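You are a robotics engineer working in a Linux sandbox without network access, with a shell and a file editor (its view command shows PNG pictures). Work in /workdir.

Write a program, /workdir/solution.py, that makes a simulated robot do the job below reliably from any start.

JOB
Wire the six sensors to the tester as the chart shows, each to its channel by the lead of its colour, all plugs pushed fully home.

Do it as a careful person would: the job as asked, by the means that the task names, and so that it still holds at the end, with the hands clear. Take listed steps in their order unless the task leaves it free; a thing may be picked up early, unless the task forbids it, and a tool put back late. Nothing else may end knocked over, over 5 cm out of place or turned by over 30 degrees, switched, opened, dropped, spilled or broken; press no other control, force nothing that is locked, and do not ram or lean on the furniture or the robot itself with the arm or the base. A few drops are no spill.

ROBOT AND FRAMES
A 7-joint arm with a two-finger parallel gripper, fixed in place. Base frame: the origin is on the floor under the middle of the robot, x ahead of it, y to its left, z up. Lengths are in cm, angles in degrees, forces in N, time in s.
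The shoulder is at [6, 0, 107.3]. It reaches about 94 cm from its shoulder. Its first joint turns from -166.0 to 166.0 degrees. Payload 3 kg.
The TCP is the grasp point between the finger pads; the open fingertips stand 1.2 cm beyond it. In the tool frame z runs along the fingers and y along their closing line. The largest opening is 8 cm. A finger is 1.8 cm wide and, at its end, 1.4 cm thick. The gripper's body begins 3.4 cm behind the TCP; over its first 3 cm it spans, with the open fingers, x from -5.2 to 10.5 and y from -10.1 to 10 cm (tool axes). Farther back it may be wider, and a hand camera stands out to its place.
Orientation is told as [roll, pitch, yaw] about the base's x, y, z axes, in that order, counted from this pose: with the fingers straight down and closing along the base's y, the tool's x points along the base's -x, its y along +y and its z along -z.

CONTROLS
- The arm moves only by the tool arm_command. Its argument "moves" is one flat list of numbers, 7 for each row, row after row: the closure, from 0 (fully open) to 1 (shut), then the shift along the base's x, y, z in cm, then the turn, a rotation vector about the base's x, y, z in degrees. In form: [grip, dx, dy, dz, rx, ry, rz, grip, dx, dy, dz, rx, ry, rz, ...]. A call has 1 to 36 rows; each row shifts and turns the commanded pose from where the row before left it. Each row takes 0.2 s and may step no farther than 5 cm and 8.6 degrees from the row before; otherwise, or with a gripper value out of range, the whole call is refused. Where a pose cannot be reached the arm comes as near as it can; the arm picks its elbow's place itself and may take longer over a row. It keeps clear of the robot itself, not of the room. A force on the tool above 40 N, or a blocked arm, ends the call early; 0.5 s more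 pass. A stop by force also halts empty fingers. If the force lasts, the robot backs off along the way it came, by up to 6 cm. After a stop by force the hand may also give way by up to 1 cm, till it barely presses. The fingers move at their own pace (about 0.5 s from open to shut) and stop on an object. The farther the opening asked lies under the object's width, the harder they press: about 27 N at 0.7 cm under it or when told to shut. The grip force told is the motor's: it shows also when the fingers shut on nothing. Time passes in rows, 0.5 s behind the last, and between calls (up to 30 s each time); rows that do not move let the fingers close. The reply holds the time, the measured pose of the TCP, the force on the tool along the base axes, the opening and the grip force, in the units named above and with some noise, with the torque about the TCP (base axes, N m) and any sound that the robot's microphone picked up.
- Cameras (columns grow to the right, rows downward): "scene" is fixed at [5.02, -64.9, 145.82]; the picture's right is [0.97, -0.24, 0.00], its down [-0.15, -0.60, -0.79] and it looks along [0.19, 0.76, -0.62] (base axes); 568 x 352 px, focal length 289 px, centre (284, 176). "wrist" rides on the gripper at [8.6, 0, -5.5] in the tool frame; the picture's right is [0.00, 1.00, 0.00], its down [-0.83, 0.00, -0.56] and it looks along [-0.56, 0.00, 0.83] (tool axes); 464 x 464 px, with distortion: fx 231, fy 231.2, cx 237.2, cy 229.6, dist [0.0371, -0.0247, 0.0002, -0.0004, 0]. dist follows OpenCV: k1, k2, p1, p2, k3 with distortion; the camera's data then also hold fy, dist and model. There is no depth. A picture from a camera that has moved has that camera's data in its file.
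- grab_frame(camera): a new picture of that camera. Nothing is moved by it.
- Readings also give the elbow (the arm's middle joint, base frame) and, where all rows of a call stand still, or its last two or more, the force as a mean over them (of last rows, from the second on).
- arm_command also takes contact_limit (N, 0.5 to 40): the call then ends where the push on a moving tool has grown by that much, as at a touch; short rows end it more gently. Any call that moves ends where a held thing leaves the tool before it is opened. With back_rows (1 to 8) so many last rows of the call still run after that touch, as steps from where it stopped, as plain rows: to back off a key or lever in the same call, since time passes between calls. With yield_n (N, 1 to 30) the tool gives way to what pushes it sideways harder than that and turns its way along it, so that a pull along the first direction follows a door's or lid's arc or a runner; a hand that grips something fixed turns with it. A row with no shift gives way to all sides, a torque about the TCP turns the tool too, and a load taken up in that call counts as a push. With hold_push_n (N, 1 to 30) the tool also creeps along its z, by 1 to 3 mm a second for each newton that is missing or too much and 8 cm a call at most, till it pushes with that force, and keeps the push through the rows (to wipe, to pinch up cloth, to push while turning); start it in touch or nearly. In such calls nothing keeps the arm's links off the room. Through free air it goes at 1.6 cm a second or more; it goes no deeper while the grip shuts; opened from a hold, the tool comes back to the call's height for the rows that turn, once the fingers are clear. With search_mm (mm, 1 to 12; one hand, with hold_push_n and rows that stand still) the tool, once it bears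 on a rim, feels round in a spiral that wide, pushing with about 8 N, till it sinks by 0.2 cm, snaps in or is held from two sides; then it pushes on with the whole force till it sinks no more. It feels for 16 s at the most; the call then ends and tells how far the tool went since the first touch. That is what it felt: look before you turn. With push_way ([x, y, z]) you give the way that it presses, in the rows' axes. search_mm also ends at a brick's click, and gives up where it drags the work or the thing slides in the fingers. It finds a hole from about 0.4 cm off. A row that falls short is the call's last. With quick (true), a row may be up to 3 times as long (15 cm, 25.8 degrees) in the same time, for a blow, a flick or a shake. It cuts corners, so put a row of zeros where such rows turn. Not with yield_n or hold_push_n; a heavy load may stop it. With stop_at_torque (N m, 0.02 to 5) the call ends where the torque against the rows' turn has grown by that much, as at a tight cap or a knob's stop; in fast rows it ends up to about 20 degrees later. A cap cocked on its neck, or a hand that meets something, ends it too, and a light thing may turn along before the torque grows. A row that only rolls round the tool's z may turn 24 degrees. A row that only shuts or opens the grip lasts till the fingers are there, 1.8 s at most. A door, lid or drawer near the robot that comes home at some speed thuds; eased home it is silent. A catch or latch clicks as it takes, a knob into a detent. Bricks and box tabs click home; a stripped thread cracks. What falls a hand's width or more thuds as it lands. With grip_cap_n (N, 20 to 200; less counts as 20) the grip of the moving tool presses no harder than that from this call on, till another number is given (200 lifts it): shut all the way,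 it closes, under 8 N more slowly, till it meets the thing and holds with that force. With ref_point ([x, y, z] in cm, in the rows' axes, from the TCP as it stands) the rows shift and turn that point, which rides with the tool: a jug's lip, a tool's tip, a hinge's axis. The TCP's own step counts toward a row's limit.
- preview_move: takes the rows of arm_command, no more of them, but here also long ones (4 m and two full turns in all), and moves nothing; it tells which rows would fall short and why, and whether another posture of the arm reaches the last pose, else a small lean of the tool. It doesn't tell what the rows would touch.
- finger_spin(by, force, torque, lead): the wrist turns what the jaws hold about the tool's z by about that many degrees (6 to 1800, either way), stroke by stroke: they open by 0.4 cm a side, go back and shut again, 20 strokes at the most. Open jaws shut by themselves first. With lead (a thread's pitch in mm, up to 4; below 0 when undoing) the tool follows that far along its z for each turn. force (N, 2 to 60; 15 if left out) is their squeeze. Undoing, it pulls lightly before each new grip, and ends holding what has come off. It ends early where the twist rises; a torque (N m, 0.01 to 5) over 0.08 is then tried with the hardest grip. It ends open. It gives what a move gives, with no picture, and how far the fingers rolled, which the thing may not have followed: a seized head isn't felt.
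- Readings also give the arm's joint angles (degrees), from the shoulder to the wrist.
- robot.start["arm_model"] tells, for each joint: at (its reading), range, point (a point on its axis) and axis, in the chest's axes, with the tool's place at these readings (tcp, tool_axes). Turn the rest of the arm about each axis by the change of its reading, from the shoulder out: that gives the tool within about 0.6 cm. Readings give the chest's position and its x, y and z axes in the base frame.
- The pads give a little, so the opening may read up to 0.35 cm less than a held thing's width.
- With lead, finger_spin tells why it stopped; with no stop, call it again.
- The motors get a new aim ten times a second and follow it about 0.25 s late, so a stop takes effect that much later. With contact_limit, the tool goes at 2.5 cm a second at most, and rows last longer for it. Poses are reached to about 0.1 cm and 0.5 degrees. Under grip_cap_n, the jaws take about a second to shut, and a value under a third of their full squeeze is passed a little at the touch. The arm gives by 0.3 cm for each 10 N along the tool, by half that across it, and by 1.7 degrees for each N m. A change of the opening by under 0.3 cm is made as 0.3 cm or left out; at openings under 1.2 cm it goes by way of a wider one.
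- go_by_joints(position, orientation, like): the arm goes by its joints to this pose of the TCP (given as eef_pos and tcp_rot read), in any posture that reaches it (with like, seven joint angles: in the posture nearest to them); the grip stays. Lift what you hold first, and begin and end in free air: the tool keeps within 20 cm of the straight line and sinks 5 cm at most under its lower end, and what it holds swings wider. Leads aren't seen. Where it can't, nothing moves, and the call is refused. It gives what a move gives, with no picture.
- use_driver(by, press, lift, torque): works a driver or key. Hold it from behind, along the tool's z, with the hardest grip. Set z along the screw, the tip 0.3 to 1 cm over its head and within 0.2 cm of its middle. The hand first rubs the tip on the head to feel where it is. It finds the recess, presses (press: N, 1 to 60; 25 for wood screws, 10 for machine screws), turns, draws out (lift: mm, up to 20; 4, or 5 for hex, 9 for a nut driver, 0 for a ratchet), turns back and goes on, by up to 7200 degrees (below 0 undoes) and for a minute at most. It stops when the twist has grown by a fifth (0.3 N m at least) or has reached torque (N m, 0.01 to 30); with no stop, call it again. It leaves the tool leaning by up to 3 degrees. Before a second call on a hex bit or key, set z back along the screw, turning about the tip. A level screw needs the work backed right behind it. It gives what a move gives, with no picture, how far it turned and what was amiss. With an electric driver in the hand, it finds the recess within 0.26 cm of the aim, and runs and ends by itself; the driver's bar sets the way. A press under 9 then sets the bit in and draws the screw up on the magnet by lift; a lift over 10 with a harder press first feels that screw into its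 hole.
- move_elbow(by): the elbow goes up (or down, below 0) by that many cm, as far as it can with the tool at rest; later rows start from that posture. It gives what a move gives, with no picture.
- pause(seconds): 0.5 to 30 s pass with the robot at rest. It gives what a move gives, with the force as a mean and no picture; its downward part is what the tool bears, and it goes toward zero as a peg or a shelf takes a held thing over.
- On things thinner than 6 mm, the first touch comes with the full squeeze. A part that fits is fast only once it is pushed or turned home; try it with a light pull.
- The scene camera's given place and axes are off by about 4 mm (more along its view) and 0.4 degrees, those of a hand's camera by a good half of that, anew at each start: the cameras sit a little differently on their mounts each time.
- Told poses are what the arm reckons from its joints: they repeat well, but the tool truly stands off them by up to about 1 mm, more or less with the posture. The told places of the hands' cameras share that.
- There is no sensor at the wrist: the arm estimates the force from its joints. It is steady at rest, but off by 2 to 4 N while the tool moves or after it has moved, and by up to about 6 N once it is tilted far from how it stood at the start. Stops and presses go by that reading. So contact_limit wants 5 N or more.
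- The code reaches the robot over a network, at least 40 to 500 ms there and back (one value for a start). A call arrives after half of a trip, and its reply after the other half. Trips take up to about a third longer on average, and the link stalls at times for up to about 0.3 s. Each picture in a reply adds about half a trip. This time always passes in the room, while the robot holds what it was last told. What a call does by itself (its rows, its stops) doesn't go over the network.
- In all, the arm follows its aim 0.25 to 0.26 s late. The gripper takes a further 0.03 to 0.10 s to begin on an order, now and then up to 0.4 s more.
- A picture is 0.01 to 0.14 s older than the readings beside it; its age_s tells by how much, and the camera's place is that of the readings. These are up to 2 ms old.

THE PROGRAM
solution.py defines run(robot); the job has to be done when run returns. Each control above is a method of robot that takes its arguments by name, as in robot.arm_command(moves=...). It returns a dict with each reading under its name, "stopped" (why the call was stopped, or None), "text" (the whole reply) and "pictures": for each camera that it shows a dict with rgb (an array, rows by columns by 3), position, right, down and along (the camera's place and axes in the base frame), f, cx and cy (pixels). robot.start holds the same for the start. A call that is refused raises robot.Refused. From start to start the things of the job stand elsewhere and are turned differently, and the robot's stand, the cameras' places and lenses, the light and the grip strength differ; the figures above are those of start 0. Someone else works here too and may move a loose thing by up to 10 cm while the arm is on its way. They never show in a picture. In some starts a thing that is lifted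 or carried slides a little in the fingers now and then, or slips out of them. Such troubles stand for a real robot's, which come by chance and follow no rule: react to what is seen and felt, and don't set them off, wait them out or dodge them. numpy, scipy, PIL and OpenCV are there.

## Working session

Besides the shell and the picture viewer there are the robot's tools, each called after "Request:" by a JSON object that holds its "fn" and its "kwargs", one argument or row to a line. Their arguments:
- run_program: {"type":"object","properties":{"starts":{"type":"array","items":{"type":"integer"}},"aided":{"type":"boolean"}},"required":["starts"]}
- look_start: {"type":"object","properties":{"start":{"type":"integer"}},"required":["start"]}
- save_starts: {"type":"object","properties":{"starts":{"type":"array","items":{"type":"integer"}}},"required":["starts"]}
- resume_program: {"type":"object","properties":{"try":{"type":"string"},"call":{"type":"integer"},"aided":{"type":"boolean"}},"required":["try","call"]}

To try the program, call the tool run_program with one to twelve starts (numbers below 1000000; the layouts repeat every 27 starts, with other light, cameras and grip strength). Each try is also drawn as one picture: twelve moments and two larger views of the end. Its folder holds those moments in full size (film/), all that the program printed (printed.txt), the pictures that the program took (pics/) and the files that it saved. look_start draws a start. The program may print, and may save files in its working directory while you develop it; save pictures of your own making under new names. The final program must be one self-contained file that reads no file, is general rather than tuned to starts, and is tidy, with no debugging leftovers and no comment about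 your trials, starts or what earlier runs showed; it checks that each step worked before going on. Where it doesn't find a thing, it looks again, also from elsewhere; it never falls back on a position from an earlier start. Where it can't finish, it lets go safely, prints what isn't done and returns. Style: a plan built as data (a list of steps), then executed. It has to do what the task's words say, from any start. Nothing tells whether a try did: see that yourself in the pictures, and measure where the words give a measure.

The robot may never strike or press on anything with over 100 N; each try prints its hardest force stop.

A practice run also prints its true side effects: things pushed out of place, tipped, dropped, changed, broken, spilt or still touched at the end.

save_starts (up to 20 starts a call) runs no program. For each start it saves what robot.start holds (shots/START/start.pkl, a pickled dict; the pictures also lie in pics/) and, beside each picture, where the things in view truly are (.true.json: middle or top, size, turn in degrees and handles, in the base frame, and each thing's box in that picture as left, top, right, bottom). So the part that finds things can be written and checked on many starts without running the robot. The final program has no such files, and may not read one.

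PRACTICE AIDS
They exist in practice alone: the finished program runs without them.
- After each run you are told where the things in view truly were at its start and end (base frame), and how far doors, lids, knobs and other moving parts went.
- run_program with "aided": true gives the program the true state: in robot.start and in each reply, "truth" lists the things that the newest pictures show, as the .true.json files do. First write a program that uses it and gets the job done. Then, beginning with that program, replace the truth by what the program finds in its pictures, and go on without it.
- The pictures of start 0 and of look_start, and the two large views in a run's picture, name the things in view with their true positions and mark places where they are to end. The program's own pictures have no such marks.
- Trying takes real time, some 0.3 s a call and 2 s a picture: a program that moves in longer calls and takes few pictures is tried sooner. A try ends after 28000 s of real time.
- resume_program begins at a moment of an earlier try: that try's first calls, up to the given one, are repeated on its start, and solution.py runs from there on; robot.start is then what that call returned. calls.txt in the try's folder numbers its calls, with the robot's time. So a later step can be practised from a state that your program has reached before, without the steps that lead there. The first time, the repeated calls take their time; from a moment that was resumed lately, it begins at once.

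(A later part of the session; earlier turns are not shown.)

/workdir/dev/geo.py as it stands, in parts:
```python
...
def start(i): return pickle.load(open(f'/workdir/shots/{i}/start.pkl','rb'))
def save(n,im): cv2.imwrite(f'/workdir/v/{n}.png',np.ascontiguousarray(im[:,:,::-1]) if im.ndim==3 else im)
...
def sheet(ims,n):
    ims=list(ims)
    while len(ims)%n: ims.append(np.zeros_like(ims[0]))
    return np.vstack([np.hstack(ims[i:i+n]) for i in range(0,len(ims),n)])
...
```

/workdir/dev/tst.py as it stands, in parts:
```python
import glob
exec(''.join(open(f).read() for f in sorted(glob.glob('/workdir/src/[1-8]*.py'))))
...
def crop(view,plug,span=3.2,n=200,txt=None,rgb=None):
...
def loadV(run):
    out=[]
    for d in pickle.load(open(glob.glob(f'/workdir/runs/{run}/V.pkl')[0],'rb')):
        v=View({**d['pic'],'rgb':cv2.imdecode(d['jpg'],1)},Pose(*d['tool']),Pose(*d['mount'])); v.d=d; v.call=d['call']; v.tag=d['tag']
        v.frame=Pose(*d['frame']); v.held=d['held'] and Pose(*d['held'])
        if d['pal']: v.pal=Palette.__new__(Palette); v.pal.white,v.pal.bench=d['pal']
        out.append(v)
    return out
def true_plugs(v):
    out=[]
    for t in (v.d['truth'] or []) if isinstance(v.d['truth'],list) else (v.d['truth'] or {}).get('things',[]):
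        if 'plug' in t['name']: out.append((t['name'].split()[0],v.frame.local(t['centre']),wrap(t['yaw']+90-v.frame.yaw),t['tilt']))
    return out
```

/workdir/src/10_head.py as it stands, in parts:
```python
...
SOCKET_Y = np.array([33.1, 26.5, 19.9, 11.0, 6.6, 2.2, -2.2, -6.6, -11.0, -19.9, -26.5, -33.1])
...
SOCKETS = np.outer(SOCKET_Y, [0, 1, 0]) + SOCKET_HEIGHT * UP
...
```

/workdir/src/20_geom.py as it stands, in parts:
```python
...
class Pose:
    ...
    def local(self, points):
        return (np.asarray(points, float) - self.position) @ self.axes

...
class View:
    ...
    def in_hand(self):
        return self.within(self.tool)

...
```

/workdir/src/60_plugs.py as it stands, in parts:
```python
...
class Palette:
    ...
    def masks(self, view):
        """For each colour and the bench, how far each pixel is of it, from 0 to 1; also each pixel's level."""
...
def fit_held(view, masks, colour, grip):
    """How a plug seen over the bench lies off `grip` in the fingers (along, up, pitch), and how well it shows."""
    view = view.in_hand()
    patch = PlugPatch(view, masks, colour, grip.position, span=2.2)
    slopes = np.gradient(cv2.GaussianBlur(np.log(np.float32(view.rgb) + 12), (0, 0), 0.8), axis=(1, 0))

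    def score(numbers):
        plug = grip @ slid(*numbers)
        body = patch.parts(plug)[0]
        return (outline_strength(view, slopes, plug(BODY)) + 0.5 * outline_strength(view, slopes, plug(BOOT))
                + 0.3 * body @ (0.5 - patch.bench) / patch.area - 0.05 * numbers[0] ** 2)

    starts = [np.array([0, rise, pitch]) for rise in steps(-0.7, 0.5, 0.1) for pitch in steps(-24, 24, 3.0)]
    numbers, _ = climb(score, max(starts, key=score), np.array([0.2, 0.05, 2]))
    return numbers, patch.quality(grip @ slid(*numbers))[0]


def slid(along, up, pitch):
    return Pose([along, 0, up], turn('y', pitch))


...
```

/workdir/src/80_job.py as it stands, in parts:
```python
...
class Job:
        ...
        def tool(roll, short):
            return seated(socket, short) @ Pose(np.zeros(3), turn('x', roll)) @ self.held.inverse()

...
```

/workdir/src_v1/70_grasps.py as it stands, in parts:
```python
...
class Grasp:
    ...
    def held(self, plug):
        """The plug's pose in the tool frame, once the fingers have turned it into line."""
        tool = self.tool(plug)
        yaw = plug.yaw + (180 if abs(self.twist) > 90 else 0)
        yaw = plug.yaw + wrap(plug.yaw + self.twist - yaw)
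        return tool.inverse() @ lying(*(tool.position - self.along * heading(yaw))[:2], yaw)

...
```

```bash
cd /workdir; dev/lg 010_start13 0 150 | grep -v '^[0-9]* *\* .*g4[0-9]*$' | cut -c1-130
```

```text
24 survey()
31 order() -> [orange,white,purple,blue,yellow,red]
31 connect(orange)
33  take(orange,G(P(-12.79,-19.65 y25) -0.3 c0.0 y25 l20))
38   * T(-13.05,-19.73,1.61 y25 l20) F[-1.2,-0.3,2.5] gap 1.33 g26
41  choose_landing(orange) -> [7,[-23.0,-38.0,0.0]]
45  insert(orange,7)
46   fit_held [[-0.2,-0.03,0.77],0.87]
48     1.20 1.20 [-1.0,0.3,2.1]
49     1.05 1.02 [-2.1,-0.4,0.7]
50     0.90 0.90 [-0.8,-1.1,1.2]
51     0.75 0.74 [-1.0,-0.9,0.6]
52     0.60 0.62 [-3.0,-1.8,1.2]
53     0.45 0.52 [-3.5,-2.0,1.3]
54   * T(-2.31,-6.57,5.12 y-0 l20) F[-6.3,-3.4,1.6] gap 1.33 g26
54     0.30 0.41 [-6.3,-3.4,1.6]
55   * T(-2.27,-6.57,5.12 y-0 l20) F[-7.9,-3.1,2.3] gap 1.33 g26
55     0.15 0.37 [-7.9,-3.1,2.3]
56   * T(-2.08,-6.56,5.13 y-0 l20) F[-9.5,-2.1,2.0] gap 1.33 g26
56     0.00 0.19 [-9.5,-2.1,2.0]
57   * T(-1.93,-6.56,5.13 y-0 l20) F[-10.0,-1.8,2.0] gap 1.33 g26 snap
57     -0.15 0.03 [-10.0,-1.8,2.0] snap
58   * T(-1.86,-6.56,5.12 y-0 l20) F[-12.5,-2.0,2.6] gap 1.33 g26
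58     -0.30 -0.04 [-12.5,-2.0,2.6] snap
59   * T(-1.84,-6.59,5.09 y-0 l20) F[-18.3,-1.0,4.1] gap 1.33 g26
59     -0.45 -0.06 [-18.3,-1.0,4.1] snap
60   * T(-1.82,-6.59,5.07 y0 l20) F[-21.4,-0.8,4.1] gap 1.33 g26
60     -0.60 -0.07 [-21.4,-0.8,4.1] snap
61   * T(-1.81,-6.59,5.06 y-0 l19) F[-27.9,-1.1,6.2] gap 1.33 g26
61     -0.75 -0.08 [-27.9,-1.1,6.2] snap
62   * T(-1.81,-6.59,5.06 y-0 l19) F[-27.8,-1.1,6.1] gap 1.33 g26
66   fit_seated(orange,7) -> -0.05
68  take(orange,G(P(-23.51,-34.32 y-90) -0.3 c0.0 y-90 l20))
73   * T(-22.71,-34.04,1.70 y-90 l20) F[-0.55,0.71,-0.03] gap 1.33 g26
74  insert(orange,11)
75   fit_held [[0.05,-0.12,-1.0],0.88]
77   * T(-2.55,-33.06,5.10 y-0 l21) F[-7.2,2.0,2.3] gap 1.33 g26
77     1.20 0.65 [-7.2,2.0,2.3]
78   * T(-2.46,-33.05,5.10 y-0 l21) F[-8.2,1.9,4.0] gap 1.33 g26
78     1.05 0.55 [-8.2,1.9,4.0]
79   * T(-2.40,-33.06,5.11 y-0 l20) F[-12.8,2.4,5.1] gap 1.33 g26
79     0.90 0.49 [-12.8,2.4,5.1]
80   * T(-2.34,-33.08,5.09 y0 l20) F[-15.2,2.8,5.9] gap 1.33 g26
80     0.75 0.43 [-15.2,2.8,5.9]
81   * T(-2.27,-33.09,5.09 y0 l20) F[-18.8,3.3,6.9] gap 1.33 g26
81     0.60 0.37 [-18.8,3.3,6.9]
82   * T(-2.08,-33.08,5.08 y0 l20) F[-18.4,3.2,6.3] gap 1.33 g26
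82     0.45 0.18 [-18.4,3.2,6.3]
83   * T(-1.91,-33.08,5.07 y0 l20) F[-18.6,3.4,6.4] gap 1.33 g26 snap
83     0.30 0.01 [-18.6,3.4,6.4] snap
84   * T(-1.83,-33.08,5.10 y0 l20) F[-19.8,3.7,6.3] gap 1.33 g26
84     0.15 -0.08 [-19.8,3.7,6.3] snap
85   * T(-1.82,-33.09,5.10 y0 l20) F[-24.8,4.7,7.4] gap 1.33 g26
85     0.00 -0.08 [-24.8,4.7,7.4] snap
86   * T(-1.81,-33.09,5.11 y-0 l20) F[-31.0,5.9,8.6] gap 1.33 g26
86     -0.15 -0.09 [-31.0,5.9,8.6] snap
87   * T(-1.81,-33.09,5.11 y-0 l20) F[-31.0,5.9,8.6] gap 1.33 g26
91   fit_seated(orange,11) -> -0.03
91 connect(white)
93  take(white,G(P(-9.44,-37.72 y-34) -0.3 c0.0 y-34 l20))
98   * T(-8.88,-37.49,1.57 y-34 l21) F[1.2,-0.1,0.2] gap 1.33 g26
101  choose_landing(white) -> [8,[-23.0,-39.9,0.0]]
105  insert(white,8)
106   fit_held [[-0.49,0.1,-9.79],0.57]
108     1.20 0.43 [-1.2,0.7,1.7]
109     1.05 0.24 [-1.7,1.3,3.2]
110     0.90 0.15 [-2.2,0.2,2.7]
111     0.75 0.05 [-6.2,-0.1,3.0]
112     0.60 -0.11 [-6.7,-1.2,1.1]
113   * T(-1.72,-10.96,4.98 y0 l21) F[-9.3,-0.9,0.8] gap 1.33 g26
113     0.45 -0.19 [-9.3,-0.9,0.8]
114   * T(-1.71,-10.96,4.98 y0 l21) F[-10.8,-0.6,0.6] gap 1.33 g26
114     0.30 -0.20 [-10.8,-0.6,0.6]
115   * T(-1.63,-10.95,5.00 y0 l21) F[-14.0,-0.3,1.4] gap 1.33 g26
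115     0.15 -0.27 [-14.0,-0.3,1.4]
116   * T(-1.56,-10.99,5.00 y0 l21) F[-16.9,-0.2,2.1] gap 1.33 g26
116     0.00 -0.34 [-16.9,-0.2,2.1]
117   * T(-1.26,-10.97,5.01 y0 l21) F[-14.6,-2.1,2.7] gap 1.33 g26 snap
117     -0.15 -0.65 [-14.6,-2.1,2.7] snap
118   * T(-1.22,-10.97,5.01 y0 l21) F[-17.7,-1.8,4.1] gap 1.33 g26
118     -0.30 -0.69 [-17.7,-1.8,4.1] snap
119   * T(-1.21,-10.96,5.01 y0 l20) F[-22.5,-1.8,5.4] gap 1.33 g26
119     -0.45 -0.70 [-22.5,-1.8,5.4] snap
120   * T(-1.20,-10.97,5.02 y0 l20) F[-28.7,-1.8,7.1] gap 1.33 g27
120     -0.60 -0.70 [-28.7,-1.8,7.1] snap
121   * T(-1.20,-10.97,5.02 y0 l20) F[-28.7,-1.8,7.0] gap 1.33 g26
123   * T(-1.20,-10.87,6.78 y0 l19) F[-16.1,1.0,-11.9] gap 2.82 g0
124   * T(-1.07,-10.82,9.53 y0 l10) F[-7.1,-1.6,5.8] gap 2.82 g0  the force on the tool passed its limit at 62 N (the
125   fit_seated(white,8) -> 0.09
127  take(white,G(P(-22.72,-36.41 y-90) -0.3 c0.0 y-90 l20))
132   * T(-22.69,-36.08,1.47 y-90 l21) F[1.6,0.2,2.9] gap 1.33 g26
133  insert(white,10)
134   fit_held [[-0.07,0.11,0.22],0.81]
136     1.20 1.14 [-0.8,0.5,2.1]
137     1.05 0.99 [-2.5,1.4,2.1]
138     0.90 0.87 [-4.5,0.8,1.1]
139   * T(-2.67,-26.50,4.86 y0 l20) F[-7.9,0.3,1.3] gap 1.33 g26
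139     0.75 0.77 [-7.9,0.3,1.3]
140   * T(-2.67,-26.51,4.86 y0 l20) F[-11.5,0.8,2.1] gap 1.33 g26
140     0.60 0.76 [-11.5,0.8,2.1]
141   * T(-2.47,-26.48,4.91 y0 l20) F[-11.5,1.0,3.6] gap 1.33 g26
141     0.45 0.56 [-11.5,1.0,3.6]
142   * T(-2.40,-26.46,4.95 y0 l20) F[-14.3,0.9,3.4] gap 1.33 g26
142     0.30 0.50 [-14.3,0.9,3.4]
143   * T(-2.38,-26.47,4.95 y0 l20) F[-16.0,1.1,3.9] gap 1.33 g26
143     0.15 0.47 [-16.0,1.1,3.9]
144   * T(-2.31,-26.48,4.94 y0 l20) F[-19.3,3.7,4.6] gap 1.33 g26
144     0.00 0.41 [-19.3,3.7,4.6]
145   * T(-2.05,-26.48,4.93 y0 l20) F[-15.8,3.7,2.0] gap 1.33 g26 snap
145     -0.15 0.15 [-15.8,3.7,2.0] snap
146   * T(-1.91,-26.47,4.94 y0 l20) F[-17.3,3.3,2.1] gap 1.33 g26
146     -0.30 0.01 [-17.3,3.3,2.1] snap
147   * T(-1.91,-26.48,4.94 y0 l20) F[-24.2,5.3,4.0] gap 1.33 g26
147     -0.45 0.01 [-24.2,5.3,4.0] snap
148   * T(-1.90,-26.48,4.93 y0 l20) F[-27.1,5.8,4.7] gap 1.33 g26
148     -0.60 -0.00 [-27.1,5.8,4.7] snap
149   * T(-1.90,-26.48,4.93 y0 l20) F[-27.1,5.7,4.7] gap 1.33 g26
```

```bash
cd /workdir; cat > dev/lg <<'EOF'
#!/bin/sh
# lg RUN [from to]
awk -v a=${2:-0} -v b=${3:-9999} '$1>=a && $1<=b || !($1 ~ /^[0-9]+$/)' /workdir/runs/$1/o.txt | sed -E 's/stopped in row [0-9]+: //; s/it sank and bears again, or is held from two si[a-z,; ]*/sank /; s/the force on the tool changed by as much as was ask[a-z ]*/touch/; s/the force on the tool passed its limit at/STOP/; s/,0\.70 / /g; s/ p-?0\)/)/g; s/ r-?0\)/)/g; s/^ *([0-9]+) +[0-9.]+/\1/; s/(fit_held|still_lies)\(.*\) ->/\1/; s/ +$//' | grep -v -E 'is_home|(take|insert|still_lies|hoist\(\) ->|carry\([0-9]+\) ->)( ->)? True' | cut -c1-150
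EOF
for r in 010_start13 010_start3 010_start1; do echo $r; dev/lg $r | grep -v -E '\* .* g[0-9]+( snap)?$|^[0-9]+ +-?[0-9.]+ -?[0-9.]+ \[|choose_landing| insert\(' | awk 'NR>2' | sed -E 's/^([0-9]+) +/\1 /' | tr '\n' ';' | sed -E 's/;([0-9]+ connect)/\n\1/g; s/;[0-9]+ fit_(held|seated)(\([a-z,0-9]*\) ->)?/ /g' ; echo; done | cut -c1-1500
```

```text
010_start13
31 connect(orange);33 take(orange,G(P(-12.79,-19.65 y25) -0.3 c0.0 y25 l20))  [[-0.2,-0.03,0.77],0.87]  -0.05;68 take(orange,G(P(-23.51,-34.32 y-90) -0.3 c0.0 y-90 l20))  [[0.05,-0.12,-1.0],0.88]  -0.03
91 connect(white);93 take(white,G(P(-9.44,-37.72 y-34) -0.3 c0.0 y-34 l20))  [[-0.49,0.1,-9.79],0.57];124 * T(-1.07,-10.82,9.53 y0 l10) F[-7.1,-1.6,5.8] gap 2.82 g0  STOP 62 N (the  0.09;127 take(white,G(P(-22.72,-36.41 y-90) -0.3 c0.0 y-90 l20))  [[-0.07,0.11,0.22],0.81]  -0.13
153 connect(purple);155 take(purple,G(P(-10.87,1.23 y-5) -0.3 c0.0 y-5 l20))  [[-0.37,-0.17,0.85],0.90]  -0.04;190 take(purple,G(P(-23.15,5.83 y71) -0.3 c0.0 y71 l20))  [[-0.25,0.18,-8.46],0.72]  -0.02
214 connect(blue);216 take(blue,G(P(-13.69,27.88 y-2) -0.3 c0.0 y-2 l20))  [[0.51,0.23,23.63],0.26];229 insert -> False;229 lay_down(blue,P(-14.00,2.20 y0));229 free_place(blue,P(-14.00,2.20 y0)) -> P(-18.00,8.20 y0);231 * T(-16.61,8.06,2.56 y-0 l21) F[-0.07,0.49,1.9] gap 1.29 g26  touch;235 take(blue,G(P(-17.12,8.75 y-31) -0.3 c0.0 y-31 l20))  [[-0.07,-0.37,9.03],0.74]  0.06;269 take(blue,G(P(-23.00,30.26 y90) -0.3 c0.0 y90 l20))  [[0.1,-0.19,1.67],0.86]  0.01
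291 connect(yellow);293 take(yellow,G(P(-6.82,21.77 y-14) -0.3 c0.0 y-14 l20))  [[-0.37,0.02,-13.37],0.77];323 * T(-1.34,11.02,10.11 y8 l6) F[-5.8,-0.9,7.2] gap 2.81 g0  STOP 45 N (the  0.41;326 take(yellow,G(P(-22.62,36.28 y87) -0.3 c0.0 y87 l20))  [[0.11,0.05,-0.22],0.89]  -0.01
353 connect(red);357 take(red,G(P(-4.62,-4.75 y-15) -5.7 c5.7 y-14 l5));362 lay_down(red,P(-4.62,-4.75 y-15));362 free_place(red,P(-4.62,-4.75 y-15)) -> P(-18.00,5.25 y-7);368 take(red,G(P(-17.82,7.37 y43) -0.3 c0.0 y43 l20))  [[-0.24,-0.1,0.72],0.85]  -0.03;402 take(red,G(P(-22.58,-7.75 y-87) -0.3 c0.0 y-87 l20))  [[0.13,0.03,0.03],0.80]  -0.05;426 end;
010_start3
33 connect(purple);35 take(purple,G(P(-3.28,11.92 y7) -0.8 c0.8 y7 l25))  [[0.13,-0.04,-4.56],0.91]  [[0.14,-0.03,-5.18],0.90];66 * T(-3.21,-19.98,5.18 y0 l26) F[-7.4,-1.2,0.8] gap 1.30 g42  touch;66 insert -> False;66 lay_down(purple,P(-14.00,-19.90 y0));66 free_place(purple,P(-14.00,-19.90 y0)) -> P(-24.00,-17.90 y0);74 take(purple,G(P(-23.59,-17.30 y-27) -0.3 c0.0 y-27 l20));80 * T(-20.13,-17.10,12.41 y-21 l40) F[-0.28,-0.42,-3.2] gap 1.31 g42    OOR;80 hoist() -> False;80 lay_down(purple,P(-23.59,-17.30 y-27));80 free_place(purple,P(-23.59,-17.30 y-27)) -> P(-16.00,-17.30 y-14);86 take(purple,G(P(-15.99,-17.17 y-18) -0.3 c0.0 y-18 l20))  [[-0.17,0.16,7.46],0.89]  [[-0.18,0.17,7.2],0.88];116 * T(-2.08,-19.84,5.11 y-1 l20) F[-9.9,-2.6,-1.1] gap 1.31 g42  sank [0.24, 0.34, 0.13]  0.24;123 take(purple,G(P(-24.16,2.06 y93) -0.3 c0.0 y93 l20))  [[-0.01,0.28,-9.44],0.62]  -0.09
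150 connect(yellow);152 take(yellow,G(P(-13.23,16.42 y-7) -0.3 c0.0 y-7 l20))  [[-0.9,-0.2,-1.4],0.93]  0.20;187 take(yellow,G(P(-24.39,7.41 y-94) -0.3 c0.0 y-94 l20))  [[-0.0,0.05,-0.14],0.91]  -0.09
210 connect(orange);212 take(orange,G(P(-10.41,-22.10 y3) -0.3 c0.0 y3 l20))  [[-0.7,-0.2,-5.8],0.95]  0.41;248 take(orange,G(P(-23.64,-6.64 y89) 0.1 c6.2 y89 l20));252 * T(-22.50,-6.66,2.87 y89 l21) F[1.0,-2.0,1.9] gap 2.81 g0  touch;255 take -> False;257 take(orange,G(P(-23.68,-6.65 y90) -10.5 c6.3 y85 l5));262 lay_down(orange,P(-23.68,-6.65 y90));262 free_place(orange,P(-23.68,-6.65 y90)) -> P(-18.00,-20.65 y45);268 take(orange,G(P(-19.48,-19.22 y64) -0.3 c0.0 y64 l20))  [[0.01,0.29,-9.78],0.64]  -0.08
295 connect(red);299 take(red,G(P(-2.73,-12.45 y3) -4.1 c6.2 y4 l15));306 take -> False;310 take(red,G(P(-3.10,-5.48 y4) -7.3 c6.5 y4 l5));315 lay_down(red,P(-3.10,-5.48 y4));315 free_place(red,P(-3.10,-5.48 y4)) -> P(-16.00,6.52 y2);321 take(red,G(P(-16.38,8.05 y28) -0.3 c0.0 y28 l20))  [[-0.41,-0.18,0.96],0.88]  0.68;351 take(red,G(P(-22.54,-8.03 y-87) -0.3 c0.0 y-87 l20))  [[-0.04,-0.03,0.73],0.86]  -0.08
373 connect(white);375 take(white,G(P(-12.35,-40.19 y-0) -0.3 c0.0 y-0 l20))  [[-0.9,-0.2,-4.9],0.83];407 * T(-1.07,-11.11,9.76 y0 l10) F[-4.9,-1.6,2.1] gap 2.81 g0  STOP 46 N (the  0.51;412 take(white,G(P(-22.84,-33.95 y-90) -0.3 c0.0 y-90 l20))  [[0.05,0.08,0.23],0.83]  [[0.07,0.08,0.09],0.83];432 * T(-2.88,-26.51,5.22 y0 l21) F[-1.7,-1.7,-3.1] gap 1.30 g42  touch;432 insert -> False;432 lay_down(white,P(-14.00,-26.50 y0));432 free_place(white,P(-14.00,-26.50 y0)) -> P(-18.00,-32.50 y0);438 take(white,G(P(-17.59,-32.83 y-51) -0.3 c0.0 y-51 l20))  [[0.03,-0.11,0.07],0.83]  -0.07
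466 connect(blue);468 take(blue,G(P(-9.14,41.64 y22) -0.3 c0.0 y22 l20))  [[-0.7,-0.2,-2.7],0.91];500 * T(-1.06,2.46,9.54 y-0 l10) F[-8.6,-3.9,6.6] gap 2.81 g0  STOP 62 N (the  0.32;505 take(blue,G(P(-22.87,25.91 y90) -0.3 c0.0 y90 l20))  [[0.13,0.09,0.21],0.88]  -0.11;535 end;
010_start1
23 connect(red);25 take(red,G(P(-9.57,-10.03 y-28) -0.3 c0.0 y-28 l20))  [[0.13,-0.19,0.55],0.86]  -0.05;61 take(red,G(P(-22.35,14.11 y79) 0.1 c0.4 y69 l20))  [[0.01,-0.04,2.18],0.85]  -0.00
85 connect(white);87 take(white,G(P(-5.38,-34.03 y7) -0.3 c0.0 y7 l20))  [[-0.8,0.2,-7.9],0.52];119 * T(-1.14,-11.26,9.47 y0 l12) F[-0.1,0.1,-1.0] gap 2.82 g0  STOP 49 N (the  0.16;122 take(white,G(P(-22.84,-35.52 y-91) -0.3 c0.0 y-91 l20))  [[-0.1,0.02,0.66],0.83]  -0.02
150 connect(orange);152 take(orange,G(P(-16.32,-7.06 y-21) -0.3 c0.0 y-21 l20))  [[-0.9,0.0,1.1],0.89];184 * T(-1.22,-6.54,9.26 y-0 l15) F[0.3,0.2,-0.9] gap 2.82 g0  STOP 48 N (the  0.07;187 take(orange,G(P(-22.50,-32.47 y-89) -0.3 c0.0 y-89 l20))  [[0.14,0.04,0.21],0.89]  0.04
214 connect(purple);216 take(purple,G(P(-12.27,5.90 y-29) -0.3 c0.0 y-29 l20))  [[-0.46,-0.11,0.77],0.90];248 * T(-1.21,6.81,9.09 y0 l14) F[1.3,0.8,-1.0] gap 2.82 g0  STOP 44 N (the  -0.02;251 take(purple,G(P(-24.53,-9.38 y-85) -0.3 c0.0 y-85 l20))  [[0.08,-0.14,1.27],0.90]  0.01
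279 connect(yellow);283 take(yellow,G(P(-4.75,27.26 y-17) -0.3 c0.0 y-17 l20))  [[-0.7,0.2,-6.0],0.73];315 * T(-1.19,10.96,9.00 y-0 l14) F[1.1,-0.6,-0.4] gap 2.82 g0  STOP 42 N (the  0.08;320 take(yellow,G(P(-19.94,33.99 y82) -0.3 c0.0 y82 l20))  [[0.12,0.0,-0.39],0.88]  -0.08
348 connect(blue);350 take(blue,G(P(-12.08,33.44 y31) -0.3 c0.0 y31 l20))  [[-0.28,-0.34,0.66],0.87]  0.84;382 take(blue,G(P(-22.61,26.03 y88) -0.3 c0.0 y88 l20))  [[0.0,-0.31,17.26],0.75]  -0.04;407 end;
```

```bash
cd /workdir/dev; rm -f ../v/a.png; cat > held.py <<'EOF'
from tst import *
import sys
ims=[];E=[]; only=sys.argv[1]=='bad'
for run in [os.path.basename(p) for a in sys.argv[2:] for p in sorted(glob.glob('/workdir/runs/'+a))]:
  for v in loadV(run):
    if v.held is None or not v.tag.endswith('insert') or v.picture['gap']<1: continue
    c=v.d['colour']; n,q=fit_held(v,v.pal.masks(v),c,v.held); g=v.held@slid(*n)
    P=v.tool@g; N=v.tool@v.held
    T=[t for t in true_plugs(v) if t[0]==c and np.linalg.norm(t[1]-P.position)<2]
    s=f'{n[0]:.2f} {n[1]:.2f} {n[2]:.0f} q{q:.2f}'; tr=''; bad=False
    if T:
        e=N.local(T[0][1]); pit=(90-T[0][3] if abs(T[0][2])>90 else T[0][3]-90); mine=-np.degrees(np.arcsin(P.axes[2,0])); nom=-np.degrees(np.arcsin(N.axes[2,0]))
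        pit=abs(pit)*np.sign(nom)
        E.append([*(P.local(T[0][1])),pit-mine,*e,pit-nom]); tr=f'{e[0]:.2f} {e[2]:.2f} {pit-nom:.0f}'; bad=abs(pit-mine)>3 or abs(E[-1][2]-0.12)>0.17 or abs(E[-1][0])>0.4
    if only and not bad: continue
    im=crop(v.in_hand(),g,span=1.9,n=190,txt=s); cv2.putText(im,f'{run[9:]}/{v.call} {tr}',(2,184),0,0.4,(255,255,0),1,cv2.LINE_AA); ims.append(im)
if ims: save('a',sheet(ims[:50],10))
E=np.array(E); print(len(ims),len(E)); print(np.percentile(E,[2,16,50,84,98],axis=0))
EOF
sed -i 's/^import glob$/import glob, os/' tst.py; python3 held.py all '010*'
```

```text
42 40
[[ -0.46  -0.09  -0.44 -22.9   -0.83  -0.09  -0.29  -9.39]
 [ -0.14  -0.04  -0.02  -1.1   -0.75  -0.04  -0.05  -3.9 ]
 [ -0.04   0.     0.1   -0.25  -0.03   0.     0.04   0.2 ]
 [  0.12   0.06   0.16   4.62   0.09   0.06   0.18   0.78]
 [  0.17   0.1    0.34   9.72   0.21   0.1    0.29   7.07]]
```

View /workdir/v/a.png

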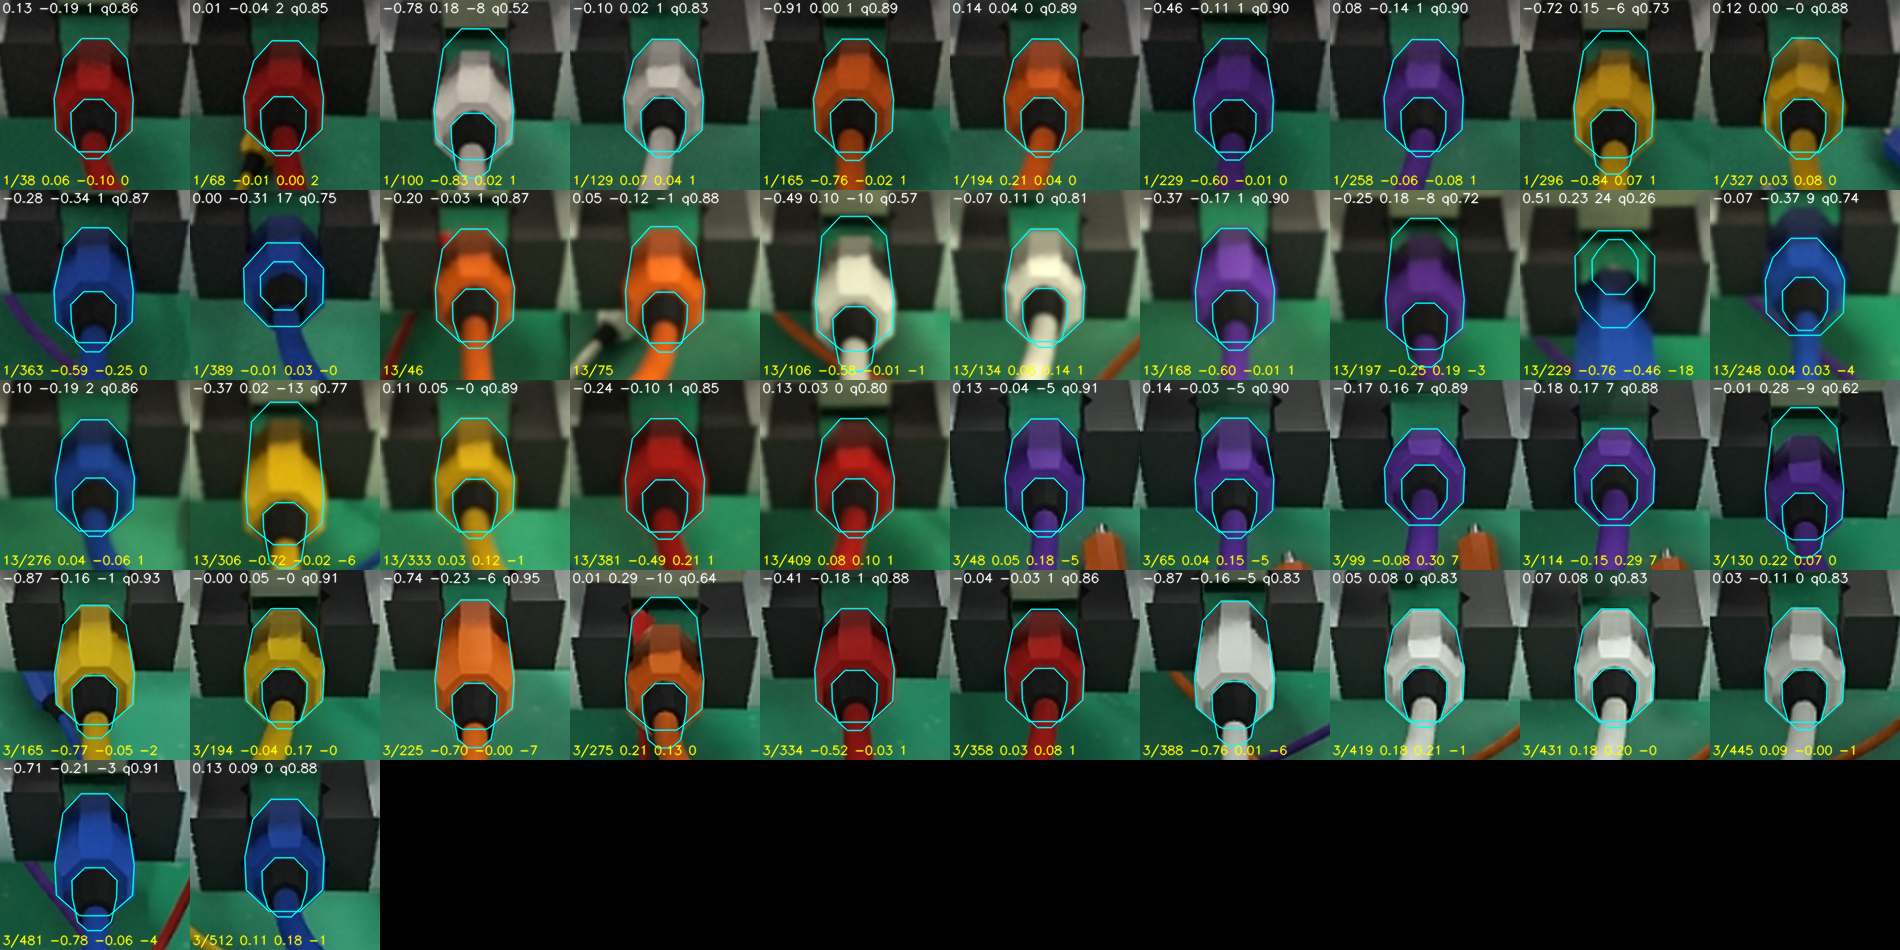

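```bash
cd /workdir/dev; rm -f ../v/a.png; python3 - <<'EOF'
p='/workdir/src/60_plugs.py'; s=open(p).read()
s=s.replace("+ 0.3 * body @ (0.5 - patch.bench) / patch.area - 0.05 * numbers[0] ** 2)","+ 0.3 * body @ evidence / patch.area - 0.05 * numbers[0] ** 2)")
s=s.replace("    slopes = np.gradient(cv2.Gauss","    evidence = 0.6 * patch.colour - (1 - patch.colour) * patch.bench\n    slopes = np.gradient(cv2.Gauss")
open(p,'w').write(s)
EOF
python3 held.py bad '010*'; cat > x.py <<'EOF'
from tst import *
for run in ('010_start1','010_start3','010_start13','008_start3'):
    E=[];L=[]
    for v in loadV(run)[12:]:
        for c,p,y,t in true_plugs(v):
            if p[2]>3.5 and p[0]>-1.75:
                s=np.abs(SOCKET_Y-p[1]).argmin()
                if s in v.d['filled']: E.append([*(p-SOCKETS[s]),t-90])
            elif p[2]<0.85: L.append(p[2])
    print(run,np.median(E,0),np.std(E,0),np.median(L))
EOF
python3 x.py
```

```text
6 40
[[-0.29 -0.09 -0.1  -1.47 -0.83 -0.09 -0.29 -9.39]
 [-0.12 -0.04  0.04 -0.94 -0.75 -0.04 -0.05 -3.9 ]
 [-0.03  0.    0.11 -0.37 -0.03  0.    0.04  0.2 ]
 [ 0.09  0.06  0.15  0.29  0.09  0.06  0.18  0.78]
 [ 0.17  0.1   0.3   8.57  0.21  0.1   0.29  7.07]]
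010_start1 [-1.51 -0.04  0.05  0.  ] [0.06 0.   0.03 0.56] 0.6657084852705282
010_start3 [-1.44  0.04  0.12  0.  ] [0.07 0.03 0.03 0.61] 0.7411363229474262
010_start13 [-1.53  0.04  0.11  0.  ] [0.04 0.05 0.04 0.8 ] 0.7311740668424845
008_start3 [-1.41  0.09  0.14  0.  ] [0.02 0.03 0.01 0.61] 0.7568359521310695
```

```bash
cd /workdir/dev; python3 - <<'EOF'
import geo,numpy as np
m=geo.start(0)['arm_model']
print({k:v for k,v in m.items() if k!='joints'} if isinstance(m,dict) else '')
for j in (m['joints'] if isinstance(m,dict) and 'joints' in m else m): print(j)
EOF
grep -n -E '^ *(79|80|81)\b' ../runs/010_start3/calls.txt | cut -c1-400; head -c 1500 ../runs/010_start3/printed.txt
```

```text
{'at': [44.53, -21.18, 0.57, 138.51, 0.24, 62.69, 44.97], 'range': [[-164.0, 164.0], [-99.0, 99.0], [-164.0, 164.0], [6.0, 174.0], [-164.0, 164.0], [-33.0, 179.0], [-209.0, 119.0]], 'point': [[6.0, 0.0, 0.0], [6.0, 0.0, 0.0], [-2.14, -8.01, 29.46], [3.29, -2.56, 32.45], [30.09, 24.25, 22.15], [30.09, 24.25, 22.15], [36.31, 30.46, 11.45]], 'axis': [[0.0, 0.0, 1.0], [-0.7013, 0.7129, 0.0], [-0.2576, -0.2534, 0.9324], [-0.7078, 0.7064, -0.0036], [0.6287, 0.6277, -0.459], [-0.7065, 0.7077, 0.0002], [-0.0003, -0.0001, -1.0]], 'slides': [False, False, False, False, False, False, False], 'tcp': [36.31, 30.46, 1.45], 'tool_axes': [[-1.0, 0.0004, 0.0003], [0.0004, 1.0, -0.0001], [-0.0003, -0.0001, -1.0]]}
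at
range
point
axis
slides
tcp
tool_axes
79:79 167.8 s arm_command
80:80 173.0 s arm_command
81:81 179.3 s arm_command
open []
```

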